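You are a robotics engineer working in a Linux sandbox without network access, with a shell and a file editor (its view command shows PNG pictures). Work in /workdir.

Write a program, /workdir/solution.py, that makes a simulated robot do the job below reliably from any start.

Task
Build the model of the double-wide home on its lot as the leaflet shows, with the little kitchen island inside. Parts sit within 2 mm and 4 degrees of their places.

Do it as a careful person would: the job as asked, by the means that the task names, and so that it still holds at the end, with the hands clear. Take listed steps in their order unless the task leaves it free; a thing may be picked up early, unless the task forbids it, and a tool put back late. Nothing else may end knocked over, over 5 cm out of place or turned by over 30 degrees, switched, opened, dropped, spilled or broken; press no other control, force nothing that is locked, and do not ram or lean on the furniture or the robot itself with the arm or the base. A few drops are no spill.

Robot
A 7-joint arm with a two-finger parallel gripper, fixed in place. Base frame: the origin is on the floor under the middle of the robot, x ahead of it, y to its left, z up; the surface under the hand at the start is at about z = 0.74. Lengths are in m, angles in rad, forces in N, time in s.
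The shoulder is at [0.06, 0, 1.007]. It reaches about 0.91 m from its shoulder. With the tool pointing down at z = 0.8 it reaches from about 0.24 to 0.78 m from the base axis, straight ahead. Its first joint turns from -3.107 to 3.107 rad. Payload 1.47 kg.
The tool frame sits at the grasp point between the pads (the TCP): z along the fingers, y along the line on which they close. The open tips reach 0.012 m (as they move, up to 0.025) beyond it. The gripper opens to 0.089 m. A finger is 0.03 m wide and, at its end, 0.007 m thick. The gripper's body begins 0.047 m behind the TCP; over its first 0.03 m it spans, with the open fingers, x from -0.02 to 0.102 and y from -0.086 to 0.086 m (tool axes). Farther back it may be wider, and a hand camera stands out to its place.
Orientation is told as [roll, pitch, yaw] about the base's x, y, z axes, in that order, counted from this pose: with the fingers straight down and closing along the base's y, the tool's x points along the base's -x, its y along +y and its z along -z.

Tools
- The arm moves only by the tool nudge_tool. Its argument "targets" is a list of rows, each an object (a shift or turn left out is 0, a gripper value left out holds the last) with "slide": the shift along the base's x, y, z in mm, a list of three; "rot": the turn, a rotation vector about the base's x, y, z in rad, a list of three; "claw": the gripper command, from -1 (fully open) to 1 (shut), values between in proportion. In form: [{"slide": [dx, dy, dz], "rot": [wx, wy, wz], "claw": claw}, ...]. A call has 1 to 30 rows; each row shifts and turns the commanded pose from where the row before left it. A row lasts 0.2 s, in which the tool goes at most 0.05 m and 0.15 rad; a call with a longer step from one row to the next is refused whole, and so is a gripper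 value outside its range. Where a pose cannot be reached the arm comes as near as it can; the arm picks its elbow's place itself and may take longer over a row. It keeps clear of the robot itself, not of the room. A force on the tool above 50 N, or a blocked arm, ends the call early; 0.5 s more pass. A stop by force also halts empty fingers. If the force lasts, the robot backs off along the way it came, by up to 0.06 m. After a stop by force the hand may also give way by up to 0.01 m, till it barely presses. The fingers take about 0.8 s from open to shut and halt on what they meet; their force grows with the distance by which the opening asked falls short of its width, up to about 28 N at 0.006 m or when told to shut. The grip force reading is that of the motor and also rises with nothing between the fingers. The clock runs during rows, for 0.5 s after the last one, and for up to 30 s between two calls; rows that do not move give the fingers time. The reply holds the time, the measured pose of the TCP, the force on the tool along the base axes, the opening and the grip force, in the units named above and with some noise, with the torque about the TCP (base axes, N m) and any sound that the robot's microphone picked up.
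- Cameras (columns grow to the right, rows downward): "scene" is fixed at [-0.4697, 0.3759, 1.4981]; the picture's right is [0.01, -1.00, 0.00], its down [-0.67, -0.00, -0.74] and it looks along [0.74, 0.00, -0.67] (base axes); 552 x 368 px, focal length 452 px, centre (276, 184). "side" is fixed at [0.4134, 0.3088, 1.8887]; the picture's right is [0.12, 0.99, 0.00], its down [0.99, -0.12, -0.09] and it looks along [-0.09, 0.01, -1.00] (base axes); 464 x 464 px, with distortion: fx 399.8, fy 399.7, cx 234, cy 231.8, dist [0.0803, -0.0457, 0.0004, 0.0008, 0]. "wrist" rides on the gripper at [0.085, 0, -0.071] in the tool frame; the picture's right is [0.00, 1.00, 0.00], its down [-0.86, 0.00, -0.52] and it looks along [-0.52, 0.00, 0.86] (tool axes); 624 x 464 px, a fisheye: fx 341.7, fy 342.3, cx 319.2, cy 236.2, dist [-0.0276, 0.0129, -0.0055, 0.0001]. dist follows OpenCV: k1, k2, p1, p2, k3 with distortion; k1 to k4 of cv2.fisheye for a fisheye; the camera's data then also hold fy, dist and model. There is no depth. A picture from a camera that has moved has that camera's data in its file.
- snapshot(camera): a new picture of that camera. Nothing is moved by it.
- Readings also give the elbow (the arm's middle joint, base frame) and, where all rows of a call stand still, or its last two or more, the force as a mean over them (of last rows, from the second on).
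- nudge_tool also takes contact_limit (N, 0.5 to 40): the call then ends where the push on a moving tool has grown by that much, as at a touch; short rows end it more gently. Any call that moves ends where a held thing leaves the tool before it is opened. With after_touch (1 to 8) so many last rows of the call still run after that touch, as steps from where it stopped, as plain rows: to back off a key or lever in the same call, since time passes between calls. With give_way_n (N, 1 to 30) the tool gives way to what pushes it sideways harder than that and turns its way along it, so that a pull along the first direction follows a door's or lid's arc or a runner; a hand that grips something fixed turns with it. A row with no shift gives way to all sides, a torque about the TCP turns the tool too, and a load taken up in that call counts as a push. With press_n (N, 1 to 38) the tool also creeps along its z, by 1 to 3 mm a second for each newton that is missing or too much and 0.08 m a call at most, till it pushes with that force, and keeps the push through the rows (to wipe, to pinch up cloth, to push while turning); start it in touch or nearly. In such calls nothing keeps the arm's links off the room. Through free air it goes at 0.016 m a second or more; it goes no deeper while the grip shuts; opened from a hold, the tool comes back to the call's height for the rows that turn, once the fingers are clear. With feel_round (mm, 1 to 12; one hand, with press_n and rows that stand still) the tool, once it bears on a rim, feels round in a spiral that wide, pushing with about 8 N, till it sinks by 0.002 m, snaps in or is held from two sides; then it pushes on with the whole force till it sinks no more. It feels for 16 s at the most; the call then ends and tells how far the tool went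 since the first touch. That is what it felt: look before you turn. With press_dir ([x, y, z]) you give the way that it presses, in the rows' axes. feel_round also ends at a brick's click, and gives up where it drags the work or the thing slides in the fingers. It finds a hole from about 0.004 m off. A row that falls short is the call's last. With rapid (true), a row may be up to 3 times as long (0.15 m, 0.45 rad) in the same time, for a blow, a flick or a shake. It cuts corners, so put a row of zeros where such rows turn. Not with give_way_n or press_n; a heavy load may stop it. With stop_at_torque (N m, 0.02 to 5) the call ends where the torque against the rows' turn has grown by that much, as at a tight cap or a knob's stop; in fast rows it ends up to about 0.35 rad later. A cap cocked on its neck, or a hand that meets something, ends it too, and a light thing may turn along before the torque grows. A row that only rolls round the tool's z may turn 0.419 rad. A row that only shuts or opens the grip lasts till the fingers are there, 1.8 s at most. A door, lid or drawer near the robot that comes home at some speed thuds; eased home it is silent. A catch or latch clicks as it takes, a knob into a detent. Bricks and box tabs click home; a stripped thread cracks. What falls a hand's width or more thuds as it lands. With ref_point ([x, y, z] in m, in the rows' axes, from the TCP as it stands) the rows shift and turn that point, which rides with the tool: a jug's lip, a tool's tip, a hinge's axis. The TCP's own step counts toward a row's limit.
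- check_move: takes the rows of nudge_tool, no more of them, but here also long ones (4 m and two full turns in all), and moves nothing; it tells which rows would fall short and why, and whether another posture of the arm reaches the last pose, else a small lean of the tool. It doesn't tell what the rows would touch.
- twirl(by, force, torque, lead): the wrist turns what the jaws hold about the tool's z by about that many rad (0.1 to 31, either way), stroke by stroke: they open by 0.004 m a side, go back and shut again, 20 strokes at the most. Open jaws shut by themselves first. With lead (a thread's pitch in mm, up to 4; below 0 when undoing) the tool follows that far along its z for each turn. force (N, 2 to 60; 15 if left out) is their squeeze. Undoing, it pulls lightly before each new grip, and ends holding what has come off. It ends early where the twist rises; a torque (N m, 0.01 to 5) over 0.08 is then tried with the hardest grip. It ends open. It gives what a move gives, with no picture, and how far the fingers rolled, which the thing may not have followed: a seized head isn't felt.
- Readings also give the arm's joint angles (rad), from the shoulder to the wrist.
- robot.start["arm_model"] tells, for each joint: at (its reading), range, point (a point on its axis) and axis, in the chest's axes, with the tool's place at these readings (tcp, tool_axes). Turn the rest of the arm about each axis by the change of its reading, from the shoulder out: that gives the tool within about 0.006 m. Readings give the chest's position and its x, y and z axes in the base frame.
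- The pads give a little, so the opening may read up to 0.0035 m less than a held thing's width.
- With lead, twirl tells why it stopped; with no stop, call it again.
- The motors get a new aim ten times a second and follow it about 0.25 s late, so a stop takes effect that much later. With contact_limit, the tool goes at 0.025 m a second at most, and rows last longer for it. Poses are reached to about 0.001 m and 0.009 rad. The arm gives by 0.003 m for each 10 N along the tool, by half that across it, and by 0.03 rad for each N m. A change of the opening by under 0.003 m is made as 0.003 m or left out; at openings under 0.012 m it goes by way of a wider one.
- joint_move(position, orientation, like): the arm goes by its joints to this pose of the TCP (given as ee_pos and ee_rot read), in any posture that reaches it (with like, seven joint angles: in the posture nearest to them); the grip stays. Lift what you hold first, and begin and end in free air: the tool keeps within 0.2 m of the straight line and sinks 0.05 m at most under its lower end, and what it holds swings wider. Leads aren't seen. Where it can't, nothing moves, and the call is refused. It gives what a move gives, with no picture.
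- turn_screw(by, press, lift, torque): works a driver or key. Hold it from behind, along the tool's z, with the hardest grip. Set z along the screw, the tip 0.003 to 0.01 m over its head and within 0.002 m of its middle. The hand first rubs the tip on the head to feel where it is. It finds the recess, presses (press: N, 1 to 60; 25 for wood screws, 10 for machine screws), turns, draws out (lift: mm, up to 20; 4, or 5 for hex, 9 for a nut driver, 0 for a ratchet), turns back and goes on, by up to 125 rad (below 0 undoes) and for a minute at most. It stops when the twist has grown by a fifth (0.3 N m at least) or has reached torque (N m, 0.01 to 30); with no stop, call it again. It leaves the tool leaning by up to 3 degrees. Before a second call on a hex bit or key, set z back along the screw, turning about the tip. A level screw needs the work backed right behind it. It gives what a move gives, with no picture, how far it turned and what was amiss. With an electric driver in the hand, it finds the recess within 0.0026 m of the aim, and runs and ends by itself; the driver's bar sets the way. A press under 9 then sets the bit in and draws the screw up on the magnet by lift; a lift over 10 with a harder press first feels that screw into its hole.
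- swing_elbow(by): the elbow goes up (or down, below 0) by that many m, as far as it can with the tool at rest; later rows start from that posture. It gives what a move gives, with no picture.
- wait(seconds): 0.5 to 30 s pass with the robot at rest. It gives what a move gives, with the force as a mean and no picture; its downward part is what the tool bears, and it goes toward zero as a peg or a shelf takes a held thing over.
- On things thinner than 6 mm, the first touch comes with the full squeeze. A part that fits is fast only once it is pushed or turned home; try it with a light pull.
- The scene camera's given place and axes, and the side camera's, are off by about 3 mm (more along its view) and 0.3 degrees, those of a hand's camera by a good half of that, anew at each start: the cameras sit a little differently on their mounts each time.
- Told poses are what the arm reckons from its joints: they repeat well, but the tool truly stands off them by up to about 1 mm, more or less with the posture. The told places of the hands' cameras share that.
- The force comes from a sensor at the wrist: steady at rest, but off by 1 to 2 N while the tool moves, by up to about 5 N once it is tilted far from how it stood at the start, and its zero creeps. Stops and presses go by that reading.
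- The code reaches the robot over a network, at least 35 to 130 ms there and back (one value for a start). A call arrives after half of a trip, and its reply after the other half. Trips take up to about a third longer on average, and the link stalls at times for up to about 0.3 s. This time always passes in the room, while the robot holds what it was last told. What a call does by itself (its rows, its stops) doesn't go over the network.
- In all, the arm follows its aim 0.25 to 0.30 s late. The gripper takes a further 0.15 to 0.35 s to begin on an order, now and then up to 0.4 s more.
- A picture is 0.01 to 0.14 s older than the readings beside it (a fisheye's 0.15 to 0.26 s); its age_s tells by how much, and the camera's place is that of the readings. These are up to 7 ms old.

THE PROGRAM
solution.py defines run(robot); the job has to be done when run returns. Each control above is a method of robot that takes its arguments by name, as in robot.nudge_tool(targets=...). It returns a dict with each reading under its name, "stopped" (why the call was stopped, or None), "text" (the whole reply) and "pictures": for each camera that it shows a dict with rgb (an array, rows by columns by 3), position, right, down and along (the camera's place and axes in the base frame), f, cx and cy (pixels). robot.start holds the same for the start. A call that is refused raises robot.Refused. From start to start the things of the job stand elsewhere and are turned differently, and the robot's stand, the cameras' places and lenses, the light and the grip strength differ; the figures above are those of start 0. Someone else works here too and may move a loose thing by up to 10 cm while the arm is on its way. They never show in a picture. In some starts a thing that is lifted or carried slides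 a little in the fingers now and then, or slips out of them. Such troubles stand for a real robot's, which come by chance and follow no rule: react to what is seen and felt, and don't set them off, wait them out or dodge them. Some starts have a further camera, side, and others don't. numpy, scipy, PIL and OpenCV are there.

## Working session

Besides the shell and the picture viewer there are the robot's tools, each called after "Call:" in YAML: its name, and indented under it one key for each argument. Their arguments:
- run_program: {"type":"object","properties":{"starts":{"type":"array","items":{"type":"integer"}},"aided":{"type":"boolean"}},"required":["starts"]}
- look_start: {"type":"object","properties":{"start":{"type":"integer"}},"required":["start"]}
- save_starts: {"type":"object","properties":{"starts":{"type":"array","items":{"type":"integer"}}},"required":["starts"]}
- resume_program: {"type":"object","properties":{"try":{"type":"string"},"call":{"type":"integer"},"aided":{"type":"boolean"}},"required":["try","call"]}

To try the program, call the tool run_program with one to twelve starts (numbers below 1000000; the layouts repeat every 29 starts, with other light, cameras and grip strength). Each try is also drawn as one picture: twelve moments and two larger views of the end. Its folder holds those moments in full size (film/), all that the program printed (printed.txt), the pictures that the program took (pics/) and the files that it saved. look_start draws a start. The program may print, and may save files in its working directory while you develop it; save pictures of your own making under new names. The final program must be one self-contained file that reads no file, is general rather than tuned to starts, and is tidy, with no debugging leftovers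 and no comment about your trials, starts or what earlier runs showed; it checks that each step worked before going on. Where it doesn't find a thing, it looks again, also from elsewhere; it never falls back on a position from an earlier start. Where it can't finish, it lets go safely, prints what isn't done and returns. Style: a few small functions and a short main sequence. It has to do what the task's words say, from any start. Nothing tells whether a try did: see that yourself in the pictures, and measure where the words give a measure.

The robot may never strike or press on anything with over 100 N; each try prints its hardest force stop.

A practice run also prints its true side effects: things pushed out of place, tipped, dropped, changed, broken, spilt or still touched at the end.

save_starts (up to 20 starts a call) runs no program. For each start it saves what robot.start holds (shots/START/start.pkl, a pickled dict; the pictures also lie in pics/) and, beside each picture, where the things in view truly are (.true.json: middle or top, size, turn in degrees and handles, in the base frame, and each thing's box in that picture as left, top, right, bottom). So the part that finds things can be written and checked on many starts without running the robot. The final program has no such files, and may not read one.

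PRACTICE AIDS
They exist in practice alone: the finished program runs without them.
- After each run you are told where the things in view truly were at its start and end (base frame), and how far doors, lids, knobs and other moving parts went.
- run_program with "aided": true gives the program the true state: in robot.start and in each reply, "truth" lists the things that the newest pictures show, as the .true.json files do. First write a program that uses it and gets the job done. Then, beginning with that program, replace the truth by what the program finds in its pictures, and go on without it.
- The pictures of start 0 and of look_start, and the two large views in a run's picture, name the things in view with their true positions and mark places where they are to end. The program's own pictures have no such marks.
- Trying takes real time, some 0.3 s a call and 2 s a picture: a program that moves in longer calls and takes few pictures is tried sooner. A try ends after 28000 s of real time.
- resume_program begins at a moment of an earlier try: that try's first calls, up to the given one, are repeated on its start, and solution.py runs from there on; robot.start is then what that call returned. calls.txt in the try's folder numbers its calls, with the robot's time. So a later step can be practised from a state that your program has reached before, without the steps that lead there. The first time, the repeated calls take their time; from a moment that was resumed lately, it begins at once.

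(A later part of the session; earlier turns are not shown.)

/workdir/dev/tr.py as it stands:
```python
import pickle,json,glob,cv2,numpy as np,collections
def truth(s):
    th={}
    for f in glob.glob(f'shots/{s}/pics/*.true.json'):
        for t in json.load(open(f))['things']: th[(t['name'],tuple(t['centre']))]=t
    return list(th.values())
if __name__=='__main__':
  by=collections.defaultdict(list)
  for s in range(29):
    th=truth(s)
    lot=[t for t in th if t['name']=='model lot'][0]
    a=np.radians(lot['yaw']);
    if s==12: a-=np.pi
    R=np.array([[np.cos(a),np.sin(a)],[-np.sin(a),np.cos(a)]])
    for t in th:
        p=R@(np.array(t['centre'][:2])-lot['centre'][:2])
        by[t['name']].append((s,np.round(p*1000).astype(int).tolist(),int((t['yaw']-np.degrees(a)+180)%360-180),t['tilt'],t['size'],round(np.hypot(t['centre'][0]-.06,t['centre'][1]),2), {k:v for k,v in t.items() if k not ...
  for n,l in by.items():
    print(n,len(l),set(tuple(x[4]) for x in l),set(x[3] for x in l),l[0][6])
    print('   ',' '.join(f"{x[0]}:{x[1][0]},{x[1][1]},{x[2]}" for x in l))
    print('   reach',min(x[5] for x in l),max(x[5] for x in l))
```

View /workdir/view/ov_side_12.png

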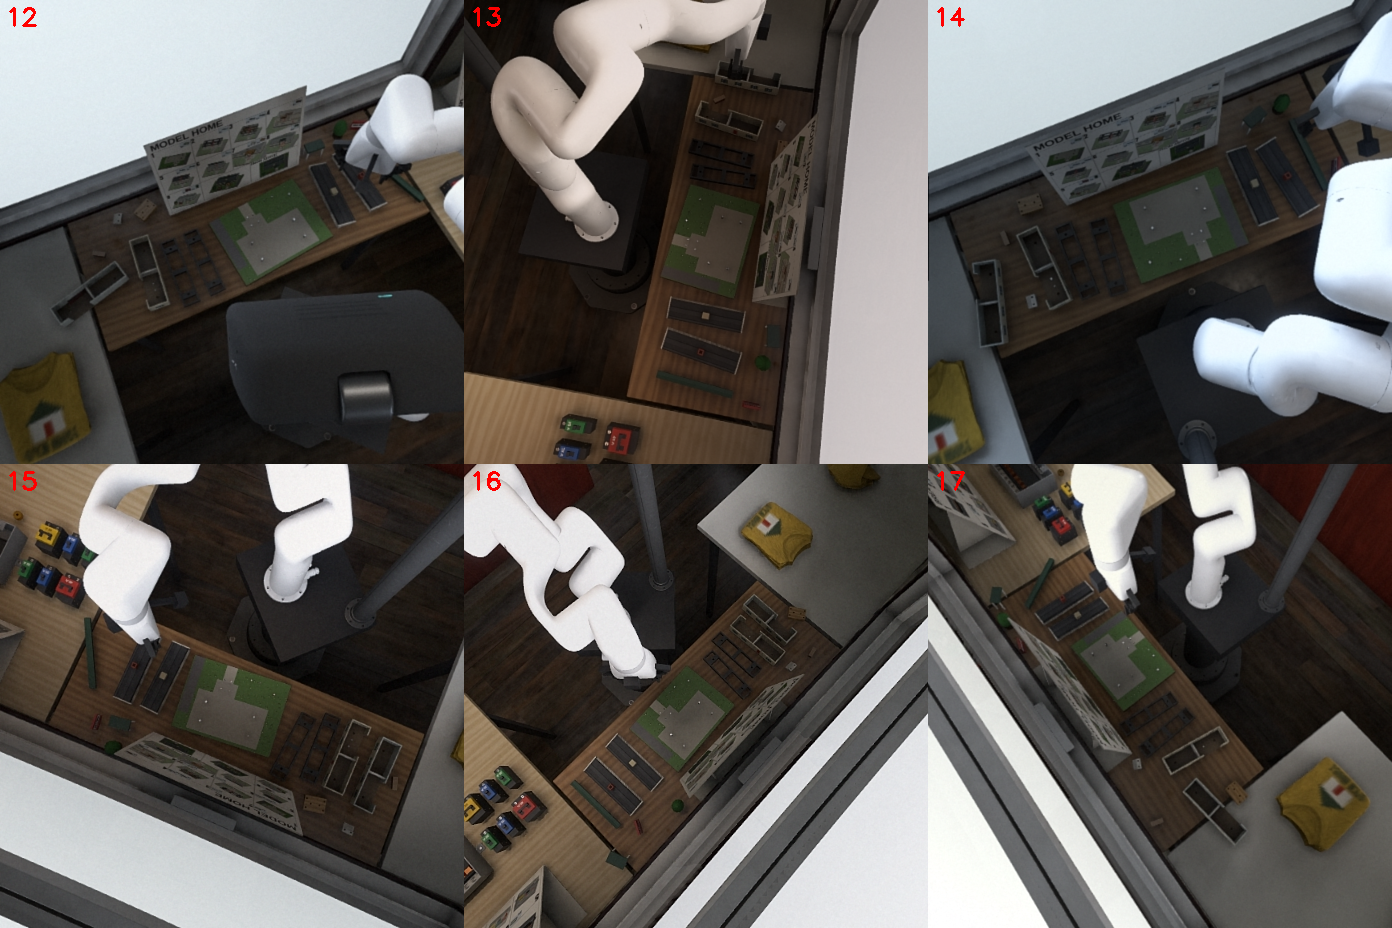

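```bash
cd /workdir; grep -o '{[^{]*}' shots/1/pics/000_scene.true.json | grep -v '"yaw"' ; sed -i "s/for t in json.load(open(f))\['things'\]: th/for t in [q for q in json.load(open(f))['things'] if 'yaw' in q]: th/" dev/tr.py; python3 dev/tr.py; cat shots/*/pics/*.true.json | grep -o '"name": "[^"]*"' | sort | uniq -c
```

```text
{"name": "wide window", "centre": [0.656, 0.0, 1.085], "handles": [[0.624, 0.0, 0.786]], "moves": "slides", "axis": [0.0, 0.0, 1.0], "now": -0.0, "shut_open": [0.0, 0.3], "box": [208, 0, 552, 267]}
model lot 29 {(0.29, 0.215, 0.03)} {0} {}
    0:0,0,0 1:0,0,0 2:0,0,0 3:0,0,0 4:0,0,0 5:0,0,0 6:0,0,0 7:0,0,0 8:0,0,0 9:0,0,0 10:0,0,0 11:0,0,0 12:0,0,-180 13:0,0,0 14:0,0,0 15:0,0,0 16:0,0,0 17:0,0,0 18:0,0,0 19:0,0,0 20:0,0,0 21:0,0,0 22:0,0,0 23:0,0,0 24:0,0,0 25:0,0,0 26:0,0,0 27:0,0,0 28:0,0,0
   reach 0.27 0.47
model chassis 58 {(0.196, 0.046, 0.012)} {0} {}
    0:-204,-10,98 0:-286,-12,89 1:-211,47,83 1:-292,35,83 2:-197,1,92 2:-278,-35,92 3:-204,-13,92 3:-309,-37,90 4:-211,7,85 4:-314,33,76 5:-194,8,92 5:-268,-25,92 6:-211,19,82 6:-283,53,89 7:-196,-17,93 7:-281,-13,86 8:-229,-14,91 8:-307,9,94 9:-185,-22,92 9:-296,8,91 10:-208,27,87 10:-281,-1,87 11:-193,-20,87 11:-275,-26,94 12:-210,16,85 12:-283,24,83 13:-198,-21,97 13:-267,-48,91 14:-199,-13,87 14:-275,6,92 15:-198,56,79 15:-272,37,85 16:-211,19,84 16:-286,-3,87 17:-198,48,84 17:-282,43,91 18:-206,7,94 18:-276,34,89 19:-226,7,88 19:-297,70,90 20:-208,-8,105 20:-303,4,91 21:-194,-54,98 21:-263,-11,99 22:-207,-3,81 22:-300,-17,88 23:-201,29,84 23:-297,25,87 24:-200,-32,90 24:-309,-46,96 25:-198,-37,94 25:-265,-46,90 26:-217,-6,90 26:-288,26,84 27:-198,-20,88 27:-278,-36,80 28:-192,-17,93 28:-272,3,84
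   reach 0.31 0.53
cream model section 29 {(0.2, 0.055, 0.04)} {0} {}
    0:-362,-28,94 1:-372,5,-97 2:-364,-2,88 3:-400,11,95 4:-480,-38,-11 5:-350,-13,89 6:-372,3,88 7:-387,17,93 8:-385,44,88 9:-436,-70,33 10:-363,9,85 11:-350,3,88 12:-354,61,79 13:-369,-55,87 14:-351,15,95 15:-342,37,84 16:-366,19,89 17:-382,14,80 18:-353,53,-90 19:-387,56,102 20:-379,23,95 21:-347,-53,93 22:-366,20,86 23:-364,36,87 24:-377,-54,94 25:-383,-4,92 26:-372,23,93 27:-364,-7,87 28:-371,-10,85
   reach 0.39 0.6
grey model section 29 {(0.2, 0.055, 0.04)} {0} {}
    0:-449,-16,92 1:-457,62,83 2:-509,21,-44 3:-514,-15,98 4:-512,77,-180 5:-459,-33,-77 6:-492,10,62 7:-463,-15,92 8:-473,6,95 9:-510,77,165 10:-458,22,81 11:-516,14,-5 12:-514,88,-171 13:-529,-40,93 14:-499,-19,78 15:-430,58,82 16:-451,5,86 17:-546,86,-175 18:-467,8,82 19:-518,49,-74 20:-551,31,41 21:-440,-42,97 22:-452,69,-93 23:-498,-17,-59 24:-505,-61,-62 25:-529,-48,0 26:-533,81,164 27:-463,-9,104 28:-473,24,94
   reach 0.46 0.73
model island 29 {(0.036, 0.013, 0.013)} {0} {}
    0:-480,187,-57 1:-516,121,2 2:-293,106,-158 3:-467,169,-97 4:-465,261,-134 5:-286,204,117 6:-459,165,-5 7:-501,149,7 8:-337,237,-134 9:-239,52,111 10:-368,185,-108 11:-438,111,-68 12:-451,183,141 13:-441,-106,134 14:-422,121,-86 15:-490,65,102 16:-460,188,11 17:-466,234,69 18:-475,211,-27 19:-470,181,173 20:-498,183,-121 21:-491,-147,-38 22:-290,241,173 23:-395,205,54 24:-428,187,-71 25:-408,154,-170 26:-403,244,-147 27:-424,162,-89 28:-461,190,-19
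   reach 0.49 0.81
cooler roof 29 {(0.208, 0.059, 0.031)} {0} {}
    0:210,-6,96 1:214,32,82 2:201,34,95 3:194,-16,92 4:208,-12,86 5:218,-6,92 6:211,11,88 7:204,15,95 8:197,18,88 9:201,-3,83 10:203,-39,86 11:206,-9,91 12:215,2,79 13:207,47,96 14:207,28,91 15:204,-19,83 16:212,-20,88 17:212,22,86 18:193,-4,88 19:202,13,92 20:217,-13,93 21:232,18,98 22:223,-18,85 23:204,-23,85 24:212,44,97 25:222,23,86 26:203,-12,83 27:229,-15,92 28:207,-21,85
   reach 0.32 0.51
chimney roof 29 {(0.208, 0.059, 0.036)} {0} {}
    0:309,-8,96 1:290,-37,83 2:307,10,97 3:322,-11,89 4:291,-50,88 5:299,-1,93 6:295,3,93 7:293,31,93 8:292,10,83 9:302,15,82 10:323,-21,91 11:321,1,92 12:313,1,88 13:299,62,89 14:298,16,-81 15:288,-22,85 16:307,-21,89 17:292,25,88 18:294,-8,77 19:282,4,89 20:296,18,94 21:314,63,102 22:320,-28,84 23:294,4,86 24:303,102,99 25:319,55,90 26:331,-12,90 27:322,-17,89 28:292,6,87
   reach 0.38 0.57
ridge cap 29 {(0.201, 0.018, 0.025)} {0} {}
    0:389,-31,-80 1:435,-46,176 2:426,144,97 3:395,-27,-95 4:393,-68,94 5:385,36,92 6:376,-16,-95 7:439,-10,0 8:374,-13,85 9:400,-10,95 10:402,24,91 11:416,31,79 12:405,-51,-79 13:382,69,93 14:370,51,92 15:426,-19,114 16:380,-23,-91 17:404,48,120 18:388,-2,89 19:366,-4,80 20:383,39,99 21:386,54,100 22:392,-58,-98 23:405,-12,63 24:371,41,95 25:393,82,93 26:420,10,-105 27:456,6,79 28:364,10,88
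   reach 0.44 0.66
model porch 29 {(0.058, 0.04, 0.016)} {0} {}
    0:-346,150,-2 1:-447,225,24 2:-330,155,3 3:-368,192,-42 4:-343,201,-38 5:-346,140,9 6:-380,163,24 7:-382,175,-78 8:-426,199,-169 9:-467,180,59 10:-467,188,-63 11:-336,155,-9 12:-281,238,23 13:-329,129,7 14:-337,181,-2 15:-299,187,7 16:-538,62,119 17:-551,0,0 18:-368,221,79 19:-368,212,-4 20:-347,180,64 21:-459,105,4 22:-305,192,-5 23:-474,211,-97 24:-345,91,-8 25:-323,142,0 26:-371,175,-73 27:-328,150,38 28:-306,201,-11
   reach 0.56 0.73
model stairway 29 {(0.03, 0.024, 0.012)} {0} {}
    0:-428,140,135 1:-371,165,-150 2:-390,152,75 3:-303,178,0 4:-424,156,81 5:-473,144,44 6:-480,208,-1 7:-526,13,118 8:-492,173,-64 9:-357,62,-106 10:-365,239,-165 11:-438,182,131 12:-362,257,-123 13:-409,101,170 14:-410,-50,-94 15:-404,221,-7 16:-374,165,-5 17:-299,177,151 18:-494,148,49 19:-443,227,46 20:-432,171,62 21:-297,140,139 22:-370,190,-40 23:-288,214,178 24:-462,131,78 25:-516,116,-14 26:-459,202,-21 27:-475,150,169 28:-395,190,-98
   reach 0.51 0.78
porch canopy 29 {(0.056, 0.031, 0.056)} {0} {}
    0:220,171,-88 1:382,83,47 2:228,200,145 3:222,185,3 4:240,173,-8 5:220,153,124 6:265,200,-86 7:251,218,-169 8:217,194,143 9:363,210,-175 10:204,194,93 11:308,156,158 12:244,145,-10 13:209,228,13 14:270,182,20 15:271,141,-177 16:442,138,107 17:430,190,138 18:215,185,96 19:318,183,160 20:218,212,-69 21:262,235,130 22:275,141,-91 23:371,165,169 24:433,2,-38 25:216,182,-80 26:205,204,5 27:240,180,99 28:377,151,-28
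   reach 0.52 0.77
model tree 29 {(0.036, 0.036, 0.076)} {0} {}
    0:368,152,13 1:397,150,173 2:310,173,-112 3:318,147,37 4:348,100,7 5:312,197,0 6:354,195,-107 7:406,155,21 8:403,233,136 9:257,190,-2 10:259,197,98 11:397,170,-73 12:352,161,-32 13:280,221,25 14:351,195,63 15:271,209,-150 16:218,173,-31 17:343,219,72 18:337,187,-2 19:417,234,-76 20:300,221,2 21:432,56,-175 22:403,174,169 23:252,178,-59 24:332,254,-127 25:285,240,-115 26:271,164,-4 27:307,160,-136 28:290,156,179
   reach 0.53 0.76
yard sign 29 {(0.042, 0.014, 0.036)} {0} {}
    0:283,177,-60 1:344,-148,-127 2:372,134,-39 3:294,215,-158 4:291,129,83 5:384,177,-55 6:391,131,52 7:398,54,32 8:339,165,-113 9:410,137,-100 10:349,175,-169 11:211,133,-94 12:421,154,149 13:389,222,-83 14:422,-4,-116 15:345,160,92 16:345,122,62 17:245,230,160 18:388,195,97 19:234,149,172 20:396,204,-105 21:377,229,-144 22:340,175,-47 23:432,114,10 24:372,191,143 25:343,215,-64 26:339,136,-73 27:407,163,-124 28:404,33,104
   reach 0.46 0.75
model leaflet 26 {(0.42, 0.095, 0.3)} {0} {}
    1:-51,197,-7 2:-54,200,3 3:-37,180,-1 4:-30,194,-6 7:-75,194,5 8:-65,196,1 9:-13,178,1 10:-38,189,-4 11:-24,180,-2 12:-13,210,-7 13:-78,179,7 14:-44,204,2 15:-19,203,-5 16:-48,184,-3 17:-52,208,-2 18:-66,206,-1 19:-44,196,-1 20:-66,198,1 21:-48,191,8 22:-34,188,-4 23:-21,188,-5 24:-67,187,7 25:-66,190,4 26:-70,198,-2 27:-22,176,-1 28:-44,185,-2
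   reach 0.47 0.65
red double breaker 6 {(0.05, 0.076, 0.074)} {0} {}
    5:549,-105,3 12:520,-182,-7 14:544,-100,2 15:527,-170,-5 20:529,-87,3 22:519,-175,-4
   reach 0.56 0.61
green breaker 1 {(0.025, 0.076, 0.074)} {0} {}
    5:542,-217,3
   reach 0.55 0.55
    120 "name": "chimney roof"
    120 "name": "cooler roof"
    120 "name": "cream model section"
      9 "name": "green breaker"
    120 "name": "grey model section"
    240 "name": "model chassis"
    120 "name": "model island"
    102 "name": "model leaflet"
    120 "name": "model lot"
    120 "name": "model porch"
    120 "name": "model stairway"
    120 "name": "model tree"
    120 "name": "porch canopy"
     24 "name": "red double breaker"
    120 "name": "ridge cap"
     81 "name": "wide window"
    120 "name": "yard sign"
```

```bash
cd /workdir; cat shots/9/pics/000_side.true.json; echo; cat > solution.py <<'E'
import numpy as np, pickle, os, sys, time
from scipy.spatial.transform import Rotation as Rot
R0=np.diag([-1.,1,-1])
def pose(r): return np.array(r['ee_pos']), Rot.from_euler('xyz',r['ee_rot']).as_matrix()@R0
class A:
    def __init__(s,robot):
        s.robot=robot; s.r=robot.start; s.log=[]
    def go(s,p,R,claw=None):
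        p0,Rc=pose(s.r); d=np.array(p)-p0; w=Rot.from_matrix(R@Rc.T).as_rotvec()
        n=int(max(1,np.ceil(np.linalg.norm(d)/.045),np.ceil(np.linalg.norm(w)/.14)))
        rows=[dict(slide=(d*1000/n).tolist(),rot=(w/n).tolist()) for _ in range(n)]
        if claw is not None: rows[0]['claw']=claw
        t=time.time()
        s.r=s.robot.nudge_tool(targets=rows)
        p1,R1=pose(s.r)
        print('go',np.round(p,3),'err',np.round((p1-p)*1000,1),np.round(Rot.from_matrix(R1@R.T).as_rotvec(),3),s.r['stopped'],list(s.r['pictures']),round(time.time()-t,2),s.r['time'])
    def snap(s):
        t=time.time()
        r=s.robot.snapshot(camera='wrist'); s.log.append(r); print('snap',time.time()-t,r['time']); return r
def run(robot):
    print(os.getcwd(),os.listdir('.'),os.path.exists('/workdir/dev/tr.py'),[x for x in dir(robot) if x[0]!='_'])
    a=A(robot)
    print(robot.start['truth'])
    lean=np.radians(17)
    R=Rot.from_euler('y',-np.radians(42)).as_matrix()@R0
    n=np.array([-np.cos(lean),0,np.sin(lean)]); up=np.array([np.sin(lean),0,np.cos(lean)])
    c=np.array([0.583,0.06,0.89])
    def view(u,v,d):
        cam=c+np.array([0,-u,0])+v*up+d*n
        a.go(cam-R@np.array([.085,0,-.071]),R); a.snap()
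    view(0,0.02,.27)
    print(a.r['text']); print(a.log[-1]['text'])
    for v,us in ((.10,(-.16,-.055,.055,.16)),(.02,(.16,.055,-.055,-.16)),(-.06,(-.16,-.055,.055,.16))):
        for u in us: view(u,v,.165)
    pickle.dump(a.log,open('log.pkl','wb'))
E
```

```text
{"time_s": 0.0, "things": [{"name": "model lot", "centre": [0.405, 0.047, 0.755], "size": [0.29, 0.215, 0.03], "yaw": -90.0, "tilt": 0, "foot_top_z": [0.74, 0.77], "box": [162, 201, 270, 312]}, {"name": "model chassis", "centre": [0.383, 0.232, 0.746], "size": [0.196, 0.046, 0.012], "yaw": 2.0, "tilt": 0, "foot_top_z": [0.74, 0.752], "box": [219, 186, 274, 231]}, {"name": "model chassis", "centre": [0.413, 0.343, 0.746], "size": [0.196, 0.046, 0.012], "yaw": 1.0, "tilt": 0, "foot_top_z": [0.74, 0.752], "box": [247, 167, 302, 211]}, {"name": "cream model section", "centre": [0.335, 0.483, 0.76], "size": [0.2, 0.055, 0.04], "yaw": -57.0, "tilt": 0, "foot_top_z": [0.74, 0.78], "box": [270, 113, 292, 174]}, {"name": "grey model section", "centre": [0.482, 0.557, 0.76], "size": [0.2, 0.055, 0.04], "yaw": 75.0, "tilt": 0, "foot_top_z": [0.74, 0.78], "box": [300, 127, 359, 177]}, {"name": "model island", "centre": [0.457, 0.286, 0.746], "size": [0.036, 0.013, 0.013], "yaw": 21.0, "tilt": 0, "foot_top_z": [0.74, 0.753], "box": [268, 205, 280, 213]}, {"name": "cooler roof", "centre": [0.402, -0.154, 0.755], "size": [0.208, 0.059, 0.031], "yaw": -7.0, "tilt": 0, "foot_top_z": [0.74, 0.771], "box": [145, 273, 204, 336]}, {"name": "chimney roof", "centre": [0.42, -0.255, 0.758], "size": [0.208, 0.059, 0.036], "yaw": -8.0, "tilt": 0, "foot_top_z": [0.74, 0.776], "box": [129, 302, 187, 368]}, {"name": "ridge cap", "centre": [0.395, -0.353, 0.752], "size": [0.201, 0.018, 0.025], "yaw": 5.0, "tilt": 0, "foot_top_z": [0.74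, 0.765], "box": [100, 334, 158, 380]}, {"name": "model porch", "centre": [0.585, 0.514, 0.748], "size": [0.058, 0.04, 0.016], "yaw": -31.0, "tilt": 0, "foot_top_z": [0.74, 0.756], "box": [336, 170, 356, 192]}, {"name": "model stairway", "centre": [0.467, 0.404, 0.746], "size": [0.03, 0.024, 0.012], "yaw": 164.0, "tilt": 0, "foot_top_z": [0.74, 0.752], "box": [292, 180, 303, 191]}, {"name": "porch canopy", "centre": [0.615, -0.316, 0.768], "size": [0.056, 0.031, 0.056], "yaw": 95.0, "tilt": 0, "foot_top_z": [0.74, 0.796], "box": [181, 384, 202, 411]}, {"name": "model tree", "centre": [0.595, -0.21, 0.778], "size": [0.036, 0.036, 0.076], "yaw": -92.0, "tilt": 0, "foot_top_z": [0.74, 0.816], "box": [204, 354, 217, 369]}, {"name": "yard sign", "centre": [0.542, -0.363, 0.758], "size": [0.042, 0.014, 0.036], "yaw": 170.0, "tilt": 0, "foot_top_z": [0.74, 0.776], "box": [158, 384, 171, 400]}, {"name": "model leaflet", "centre": [0.583, 0.06, 0.89], "size": [0.42, 0.095, 0.3], "yaw": -89.0, "tilt": 0, "foot_top_z": [0.74, 1.04], "box": [210, 211, 325, 354]}, {"name": "wide window", "centre": [0.706, 0.1, 1.085], "handles": [[0.674, 0.1, 0.786]], "moves": "slides", "axis": [0.0, 0.0, 1.0], "now": -0.0, "shut_open": [0.0, 0.3], "box": [176, 92, 473, 470]}]}
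```

Call:
run_program:
  starts: [9]
  aided: true

```text
start 9: the program crashed; ended at 2 s after 2 calls; force stops 0; side effects: none; picture: runs/003_start9/film.png
truly, at the start (base frame, m): model lot middle [0.405, 0.047, 0.755], turned -90.0 degrees; model chassis middle [0.383, 0.232, 0.746], turned 2.0 degrees; model chassis middle [0.413, 0.343, 0.746], turned 1.0 degrees; cream model section middle [0.335, 0.483, 0.76], turned -57.0 degrees; grey model section middle [0.482, 0.557, 0.76], turned 75.0 degrees; model island middle [0.457, 0.286, 0.746], turned 21.0 degrees; cooler roof middle [0.402, -0.154, 0.755], turned -7.0 degrees; chimney roof middle [0.42, -0.255, 0.758], turned -8.0 degrees; ridge cap middle [0.395, -0.353, 0.752], turned 5.0 degrees; model porch middle [0.585, 0.514, 0.748], turned -31.0 degrees; model stairway middle [0.467, 0.404, 0.746], turned 164.0 degrees; porch canopy middle [0.615, -0.316, 0.768], turned 95.0 degrees; model tree middle [0.595, -0.21, 0.778], turned -92.0 degrees; yard sign middle [0.542, -0.363, 0.758], turned 170.0 degrees; model leaflet middle [0.583, 0.06, 0.89], turned -89.0 degrees; wide window middle [0.706, 0.1, 1.085], slid to -0.0 (shut 0.0, open 0.3)
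truly, at the end (base frame, m): model lot middle [0.405, 0.047, 0.755], turned -90.0 degrees; model chassis middle [0.383, 0.232, 0.746], turned 2.0 degrees; model chassis middle [0.413, 0.343, 0.746], turned 1.0 degrees; cream model section middle [0.335, 0.483, 0.76], turned -57.0 degrees; grey model section middle [0.482, 0.557, 0.76], turned 75.0 degrees; model island middle [0.457, 0.286, 0.746], turned 21.0 degrees; cooler roof middle [0.402, -0.154, 0.755], turned -7.0 degrees; chimney roof middle [0.42, -0.255, 0.758], turned -8.0 degrees; ridge cap middle [0.395, -0.353, 0.752], turned 5.0 degrees; model porch middle [0.585, 0.514, 0.748], turned -31.0 degrees; model stairway middle [0.467, 0.404, 0.746], turned 164.0 degrees; porch canopy middle [0.615, -0.316, 0.768], turned 95.0 degrees; model tree middle [0.595, -0.21, 0.778], turned -92.0 degrees; yard sign middle [0.542, -0.363, 0.758], turned 170.0 degrees; model leaflet middle [0.583, 0.06, 0.89], turned -89.0 degrees; wide window middle [0.706, 0.1, 1.085], slid to -0.0 (shut 0.0, open 0.3)
truly, parts that move: wide window slides from 0 (shut) to 300 (open) mm: -0 at the start, -0 to -0 on the way, -0 at the end
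 0.76], 'size': [0.2, 0.055, 0.04], 'yaw': 75.0, 'tilt': 0, 'foot_top_z': [0.74, 0.78]}, {'name': 'model island', 'centre': [0.457, 0.286, 0.746], 'size': [0.036, 0.013, 0.013], 'yaw': 21.0, 'tilt': 0, 'foot_top_z': [0.74, 0.753]}, {'name': 'cooler roof', 'centre': [0.402, -0.154, 0.755], 'size': [0.208, 0.059, 0.031], 'yaw': -7.0, 'tilt': 0, 'foot_top_z': [0.74, 0.771]}, {'name': 'chimney roof', 'centre': [0.42, -0.255, 0.758], 'size': [0.208, 0.059, 0.036], 'yaw': -8.0, 'tilt': 0, 'foot_top_z': [0.74, 0.776]}, {'name': 'ridge cap', 'centre': [0.395, -0.353, 0.752], 'size': [0.201, 0.018, 0.025], 'yaw': 5.0, 'tilt': 0, 'foot_top_z': [0.74, 0.765]}, {'name': 'model porch', 'centre': [0.585, 0.514, 0.748], 'size': [0.058, 0.04, 0.016], 'yaw': -31.0, 'tilt': 0, 'foot_top_z': [0.74, 0.756]}, {'name': 'model stairway', 'centre': [0.467, 0.404, 0.746], 'size': [0.03, 0.024, 0.012], 'yaw': 164.0, 'tilt': 0, 'foot_top_z': [0.74, 0.752]}, {'name': 'porch canopy', 'centre': [0.615, -0.316, 0.768], 'size': [0.056, 0.031, 0.056], 'yaw': 95.0, 'tilt': 0, 'foot_top_z': [0.74, 0.796]}, {'name': 'model tree', 'centre': [0.595, -0.21, 0.778], 'size': [0.036, 0.036, 0.076], 'yaw': -92.0, 'tilt': 0, 'foot_top_z': [0.74, 0.816]}, {'name': 'yard sign', 'centre': [0.542, -0.363, 0.758], 'size': [0.042, 0.014, 0.036], 'yaw': 170.0, 'tilt': 0, 'foot_top_z': [0.74, 0.776]}, {'name': 'model leaflet', 'centre': [0.583, 0.06, 0.89], 'size': [0.42, 0.095, 0.3], 'yaw': -89.0, 'tilt': 0, 'foot_top_z': [0.74, 1.04]}, {'name': 'wide window', 'centre': [0.706, 0.1, 1.085], 'handles': [[0.674, 0.1, 0.786]], 'moves': 'slides', 'axis': [0.0, 0.0, 1.0], 'now': -0.0, 'shut_open': [0.0, 0.3]}]
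go [0.441 0.06  0.992] err [-0.  -0.1  0. ] [-0.001  0.002  0.001] None [] 0.81 1.9
Traceback (most recent call last):
  File "solution.py", line 31, in run
    view(0,0.02,.27)
    ~~~~^^^^^^^^^^^^
  File "solution.py", line 30, in view
    a.go(cam-R@np.array([.085,0,-.071]),R); a.snap()
                                            ~~~~~~^^
  File "solution.py", line 19, in snap
    r=s.robot.snapshot(camera='wrist'); s.log.append(r); print('snap',time.time()-t,r['time']); return r
                                                                                    ~^^^^^^^^
KeyError: 'time'
```

```bash
cd /workdir; ls -R runs | head -30; head -c 600 runs/003_start9/printed.txt; cat runs/003_start9/calls.txt; sed -i "s/print('snap',time.time()-t,r\['time'\])/print('snap',time.time()-t,list(r))/; s/print(robot.start\['truth'\])//" solution.py
```

```text
runs:
003_start9

runs/003_start9:
calls.txt
film
film.png
pics
printed.txt
solution.py

runs/003_start9/film:
00_0s.png
01_0s.png
02_0s.png
03_0s.png
04_0s.png
05_0s.png
06_2s.png
07_2s.png
08_2s.png
09_2s.png
10_2s.png
11_2s.png

runs/003_start9/pics:
000_scene.json
000_scene.png
000_side.json
000_side.png
/workdir/runs/003_start9 ['.link', 'solution.py', 'printed.txt', 'pics'] True ['Refused', 'start']
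[{'name': 'model lot', 'centre': [0.405, 0.047, 0.755], 'size': [0.29, 0.215, 0.03], 'yaw': -90.0, 'tilt': 0, 'foot_top_z': [0.74, 0.77]}, {'name': 'model chassis', 'centre': [0.383, 0.232, 0.746], 'size': [0.196, 0.046, 0.012], 'yaw': 2.0, 'tilt': 0, 'foot_top_z': [0.74, 0.752]}, {'name': 'model chassis', 'centre': [0.413, 0.343, 0.746], 'size': [0.196, 0.046, 0.012], 'yaw': 1.0, 'tilt': 0, 'foot_top_z': [0.74, 0.752]}, {'name': 'cream model section', 'centre': [0.335, 0.483, 0.76], 'size': [0.21 1.9 s nudge_tool
2 2.0 s snapshot
```

Call:
run_program:
  starts: [9]

```text
start 9: the program ran to its end; ended at 21 s after 26 calls; force stops 0; side effects: none; picture: runs/004_start9/film.png
truly, at the start (base frame, m): model lot middle [0.405, 0.047, 0.755], turned -90.0 degrees; model chassis middle [0.383, 0.232, 0.746], turned 2.0 degrees; model chassis middle [0.413, 0.343, 0.746], turned 1.0 degrees; cream model section middle [0.335, 0.483, 0.76], turned -57.0 degrees; grey model section middle [0.482, 0.557, 0.76], turned 75.0 degrees; model island middle [0.457, 0.286, 0.746], turned 21.0 degrees; cooler roof middle [0.402, -0.154, 0.755], turned -7.0 degrees; chimney roof middle [0.42, -0.255, 0.758], turned -8.0 degrees; ridge cap middle [0.395, -0.353, 0.752], turned 5.0 degrees; model porch middle [0.585, 0.514, 0.748], turned -31.0 degrees; model stairway middle [0.467, 0.404, 0.746], turned 164.0 degrees; porch canopy middle [0.615, -0.316, 0.768], turned 95.0 degrees; model tree middle [0.595, -0.21, 0.778], turned -92.0 degrees; yard sign middle [0.542, -0.363, 0.758], turned 170.0 degrees; model leaflet middle [0.583, 0.06, 0.89], turned -89.0 degrees; wide window middle [0.706, 0.1, 1.085], slid to -0.0 (shut 0.0, open 0.3)
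truly, at the end (base frame, m): model lot middle [0.405, 0.047, 0.755], turned -90.0 degrees; model chassis middle [0.383, 0.232, 0.746], turned 2.0 degrees; model chassis middle [0.413, 0.343, 0.746], turned 1.0 degrees; cream model section middle [0.335, 0.483, 0.76], turned -57.0 degrees; grey model section middle [0.482, 0.557, 0.76], turned 75.0 degrees; model island middle [0.457, 0.286, 0.746], turned 21.0 degrees; cooler roof middle [0.402, -0.154, 0.755], turned -7.0 degrees; chimney roof middle [0.42, -0.255, 0.758], turned -8.0 degrees; ridge cap middle [0.395, -0.353, 0.752], turned 5.0 degrees; model porch middle [0.585, 0.514, 0.748], turned -31.0 degrees; model stairway middle [0.467, 0.404, 0.746], turned 164.0 degrees; porch canopy middle [0.615, -0.316, 0.768], turned 95.0 degrees; model tree middle [0.595, -0.21, 0.778], turned -92.0 degrees; yard sign middle [0.542, -0.363, 0.758], turned 170.0 degrees; model leaflet middle [0.584, 0.059, 0.89], turned -89.0 degrees; wide window middle [0.706, 0.1, 1.085], slid to -0.0 (shut 0.0, open 0.3)
truly, parts that move: wide window slides from 0 (shut) to 300 (open) mm: -0 at the start, -0 to -0 on the way, -0 at the end
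/workdir/runs/004_start9 ['.link', 'solution.py', 'printed.txt', 'pics'] True ['Refused', 'start']
go [0.441 0.06  0.992] err [-0.  -0.1  0. ] [-0.001  0.002  0.001] None [] 0.77 1.9
snap 1.8298673629760742 ['stopped', 'text', 'taken', 'pictures']
time: 1.9
ee_pos: [0.4413, 0.0599, 0.9922]
ee_rot: [-0.002, -0.731, 0.002]
wrist_force: [0.0, -0.1, 0.5]
wrist_torque: [0.03, 0.0, 0.04]
opening: 0.089
grasp_force: 0.0
joint angles: [1.045, -1.042, -0.78, 2.793, -1.358, 0.866, -2.014]
elbow: [-0.025, -0.221, 1.1868]
joints allow a turn about the tool's z of: [6.283, -1.047]
chest position: [0.0001, 0.0002, 1.007]
chest axes: [[1.0, 0.0, 0.0], [0.0, 1.0, 0.0], [0.0, 0.0, 1.0]]
taken
go [0.565 0.22  1.038] err [ 0.6 -0.3  0.2] [-0.001  0.    -0.001] None [] 0.79 3.9
snap 1.4576082229614258 ['stopped', 'text', 'taken', 'pictures']
go [0.565 0.115 1.038] err [-0.5  0.3 -0.2] [ 0.002 -0.004  0.002] None [] 0.56 5.3
snap 1.5740580558776855 ['stopped', 'text', 'taken', 'pictures']
go [0.565 0.005 1.038] err [ 0.1 -0.2  0.1] [ 0.002 -0.002  0.002] None [] 0.58 6.6
snap 1.3390047550201416 ['stopped', 'text', 'taken', 'pictures']
go [ 0.565 -0.1    1.038] err [ 0.4 -0.2  0.1] [-0.004  0.003 -0.   ] None [] 0.57 8.0
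snap 1.5882058143615723 ['stopped', 'text', 'taken', 'pictures']
go [ 0.542 -0.1    0.961] err [-0.2 -0.3 -0.2] [ 0.     0.    -0.004] None [] 0.54 9.2
snap 1.5227537155151367 ['stopped', 'text', 'taken', 'pictures']
go [0.542 0.005 0.961] err [-0.   0.6  0. ] [-0.001  0.002 -0.004] None [] 0.59 10.6
snap 1.626560926437378 ['stopped', 'text', 'taken', 'pictures']
go [0.542 0.115 0.961] err [-0.  -0.7  0.1] [ 0.005 -0.002  0.003] None [] 0.83 12.9
snap 1.5624375343322754 ['stopped', 'text', 'taken', 'pictures']
go [0.542 0.22  0.961] err [0.9 0.1 0.5] [-0.003  0.003  0.   ] None [] 0.7 14.4
snap 1.5608088970184326 ['stopped', 'text', 'taken', 'pictures']
go [0.518 0.22  0.885] err [-0.5  0.3 -0.6] [0.001 0.    0.003] None [] 0.56 15.6
snap 1.5401687622070312 ['stopped', 'text', 'taken', 'pictures']
go [0.518 0.115 0.885] err [0.5 0.  0.1] [0.004 0.    0.003] None [] 0.77 17.0
snap 1.4678661823272705 ['stopped', 'text', 'taken', 'pictures']
go [0.518 0.005 0.885] err [ 0.7 -0.3  0.1] [-0.005  0.    -0.005] None [] 0.72 18.5
snap 1.5668916702270508 ['stopped', 'text', 'taken', 'pictures']
go [ 0.518 -0.1    0.885] err [  0.8 101.2   0.2] [-0.008  0.    -0.005] None [] 0.97 20.4
snap 1.466444730758667 ['stopped', 'text', 'taken', 'pictures']
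```

```bash
cd /workdir; cat > dev/cam.py <<'E'
import numpy as np, cv2
def project(c,P):
    P=np.asarray(P,float); d=P-c['position']
    x=d@c['right']; y=d@c['down']; z=d@c['along']
    m=c.get('model')
    if m=='fisheye':
        r=np.hypot(x,y)+1e-12; th=np.arctan2(r,z); k=c['dist']; t2=th*th
        s=th*(1+t2*(k[0]+t2*(k[1]+t2*(k[2]+t2*k[3]))))/r
        return np.stack([c['cx']+c['f']*x*s,c['cy']+c['fy']*y*s],-1)
    x=x/z;y=y/z
    if m=='radial':
        k1,k2,p1,p2,k3=c['dist']; r2=x*x+y*y; g=1+r2*(k1+r2*(k2+r2*k3))
        x,y=x*g+2*p1*x*y+p2*(r2+2*x*x),y*g+p1*(r2+2*y*y)+2*p2*x*y
    return np.stack([c['cx']+c['f']*x,c['cy']+c.get('fy',c['f'])*y],-1)
def warp(c,o,u,v,W,H,res,interp=cv2.INTER_CUBIC):
    i,j=np.meshgrid((np.arange(W)-(W-1)/2)*res,(np.arange(H)-(H-1)/2)*res)
    P=np.asarray(o)+i[...,None]*np.asarray(u)+j[...,None]*np.asarray(v)
    q=project(c,P).astype(np.float32)
    return cv2.remap(c['rgb'],q[...,0],q[...,1],interp)[...,::-1].copy()
def bright(im,g=0.7):
    im=im.astype(np.float32); im/=np.percentile(im,99.5); return (np.clip(im,0,1)**g*255).astype(np.uint8)
E
cat > dev/leaf.py <<'E'
import pickle,sys; sys.path.insert(0,'dev')
from cam import *
L=pickle.load(open('runs/004_start9/log.pkl','rb'))
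lean=np.radians(17);n=np.array([-np.cos(lean),0,np.sin(lean)]); up=np.array([np.sin(lean),0,np.cos(lean)])
for k,r in enumerate(L):
    c=r['pictures']['wrist']
    d=.27 if k==0 else .165
    o=c['position']-n*d
    if k==0: im=warp(c,o-up*.02,[0,-1,0],-up,1600,1200,.0003)
    else: im=warp(c,o-up*.025,[0,-1,0],-up,1100,800,.00017)
    cv2.imwrite(f'view/leaf{k}.png',bright(im,0.9))
E
python3 dev/leaf.py
```

```text
(no output)
```

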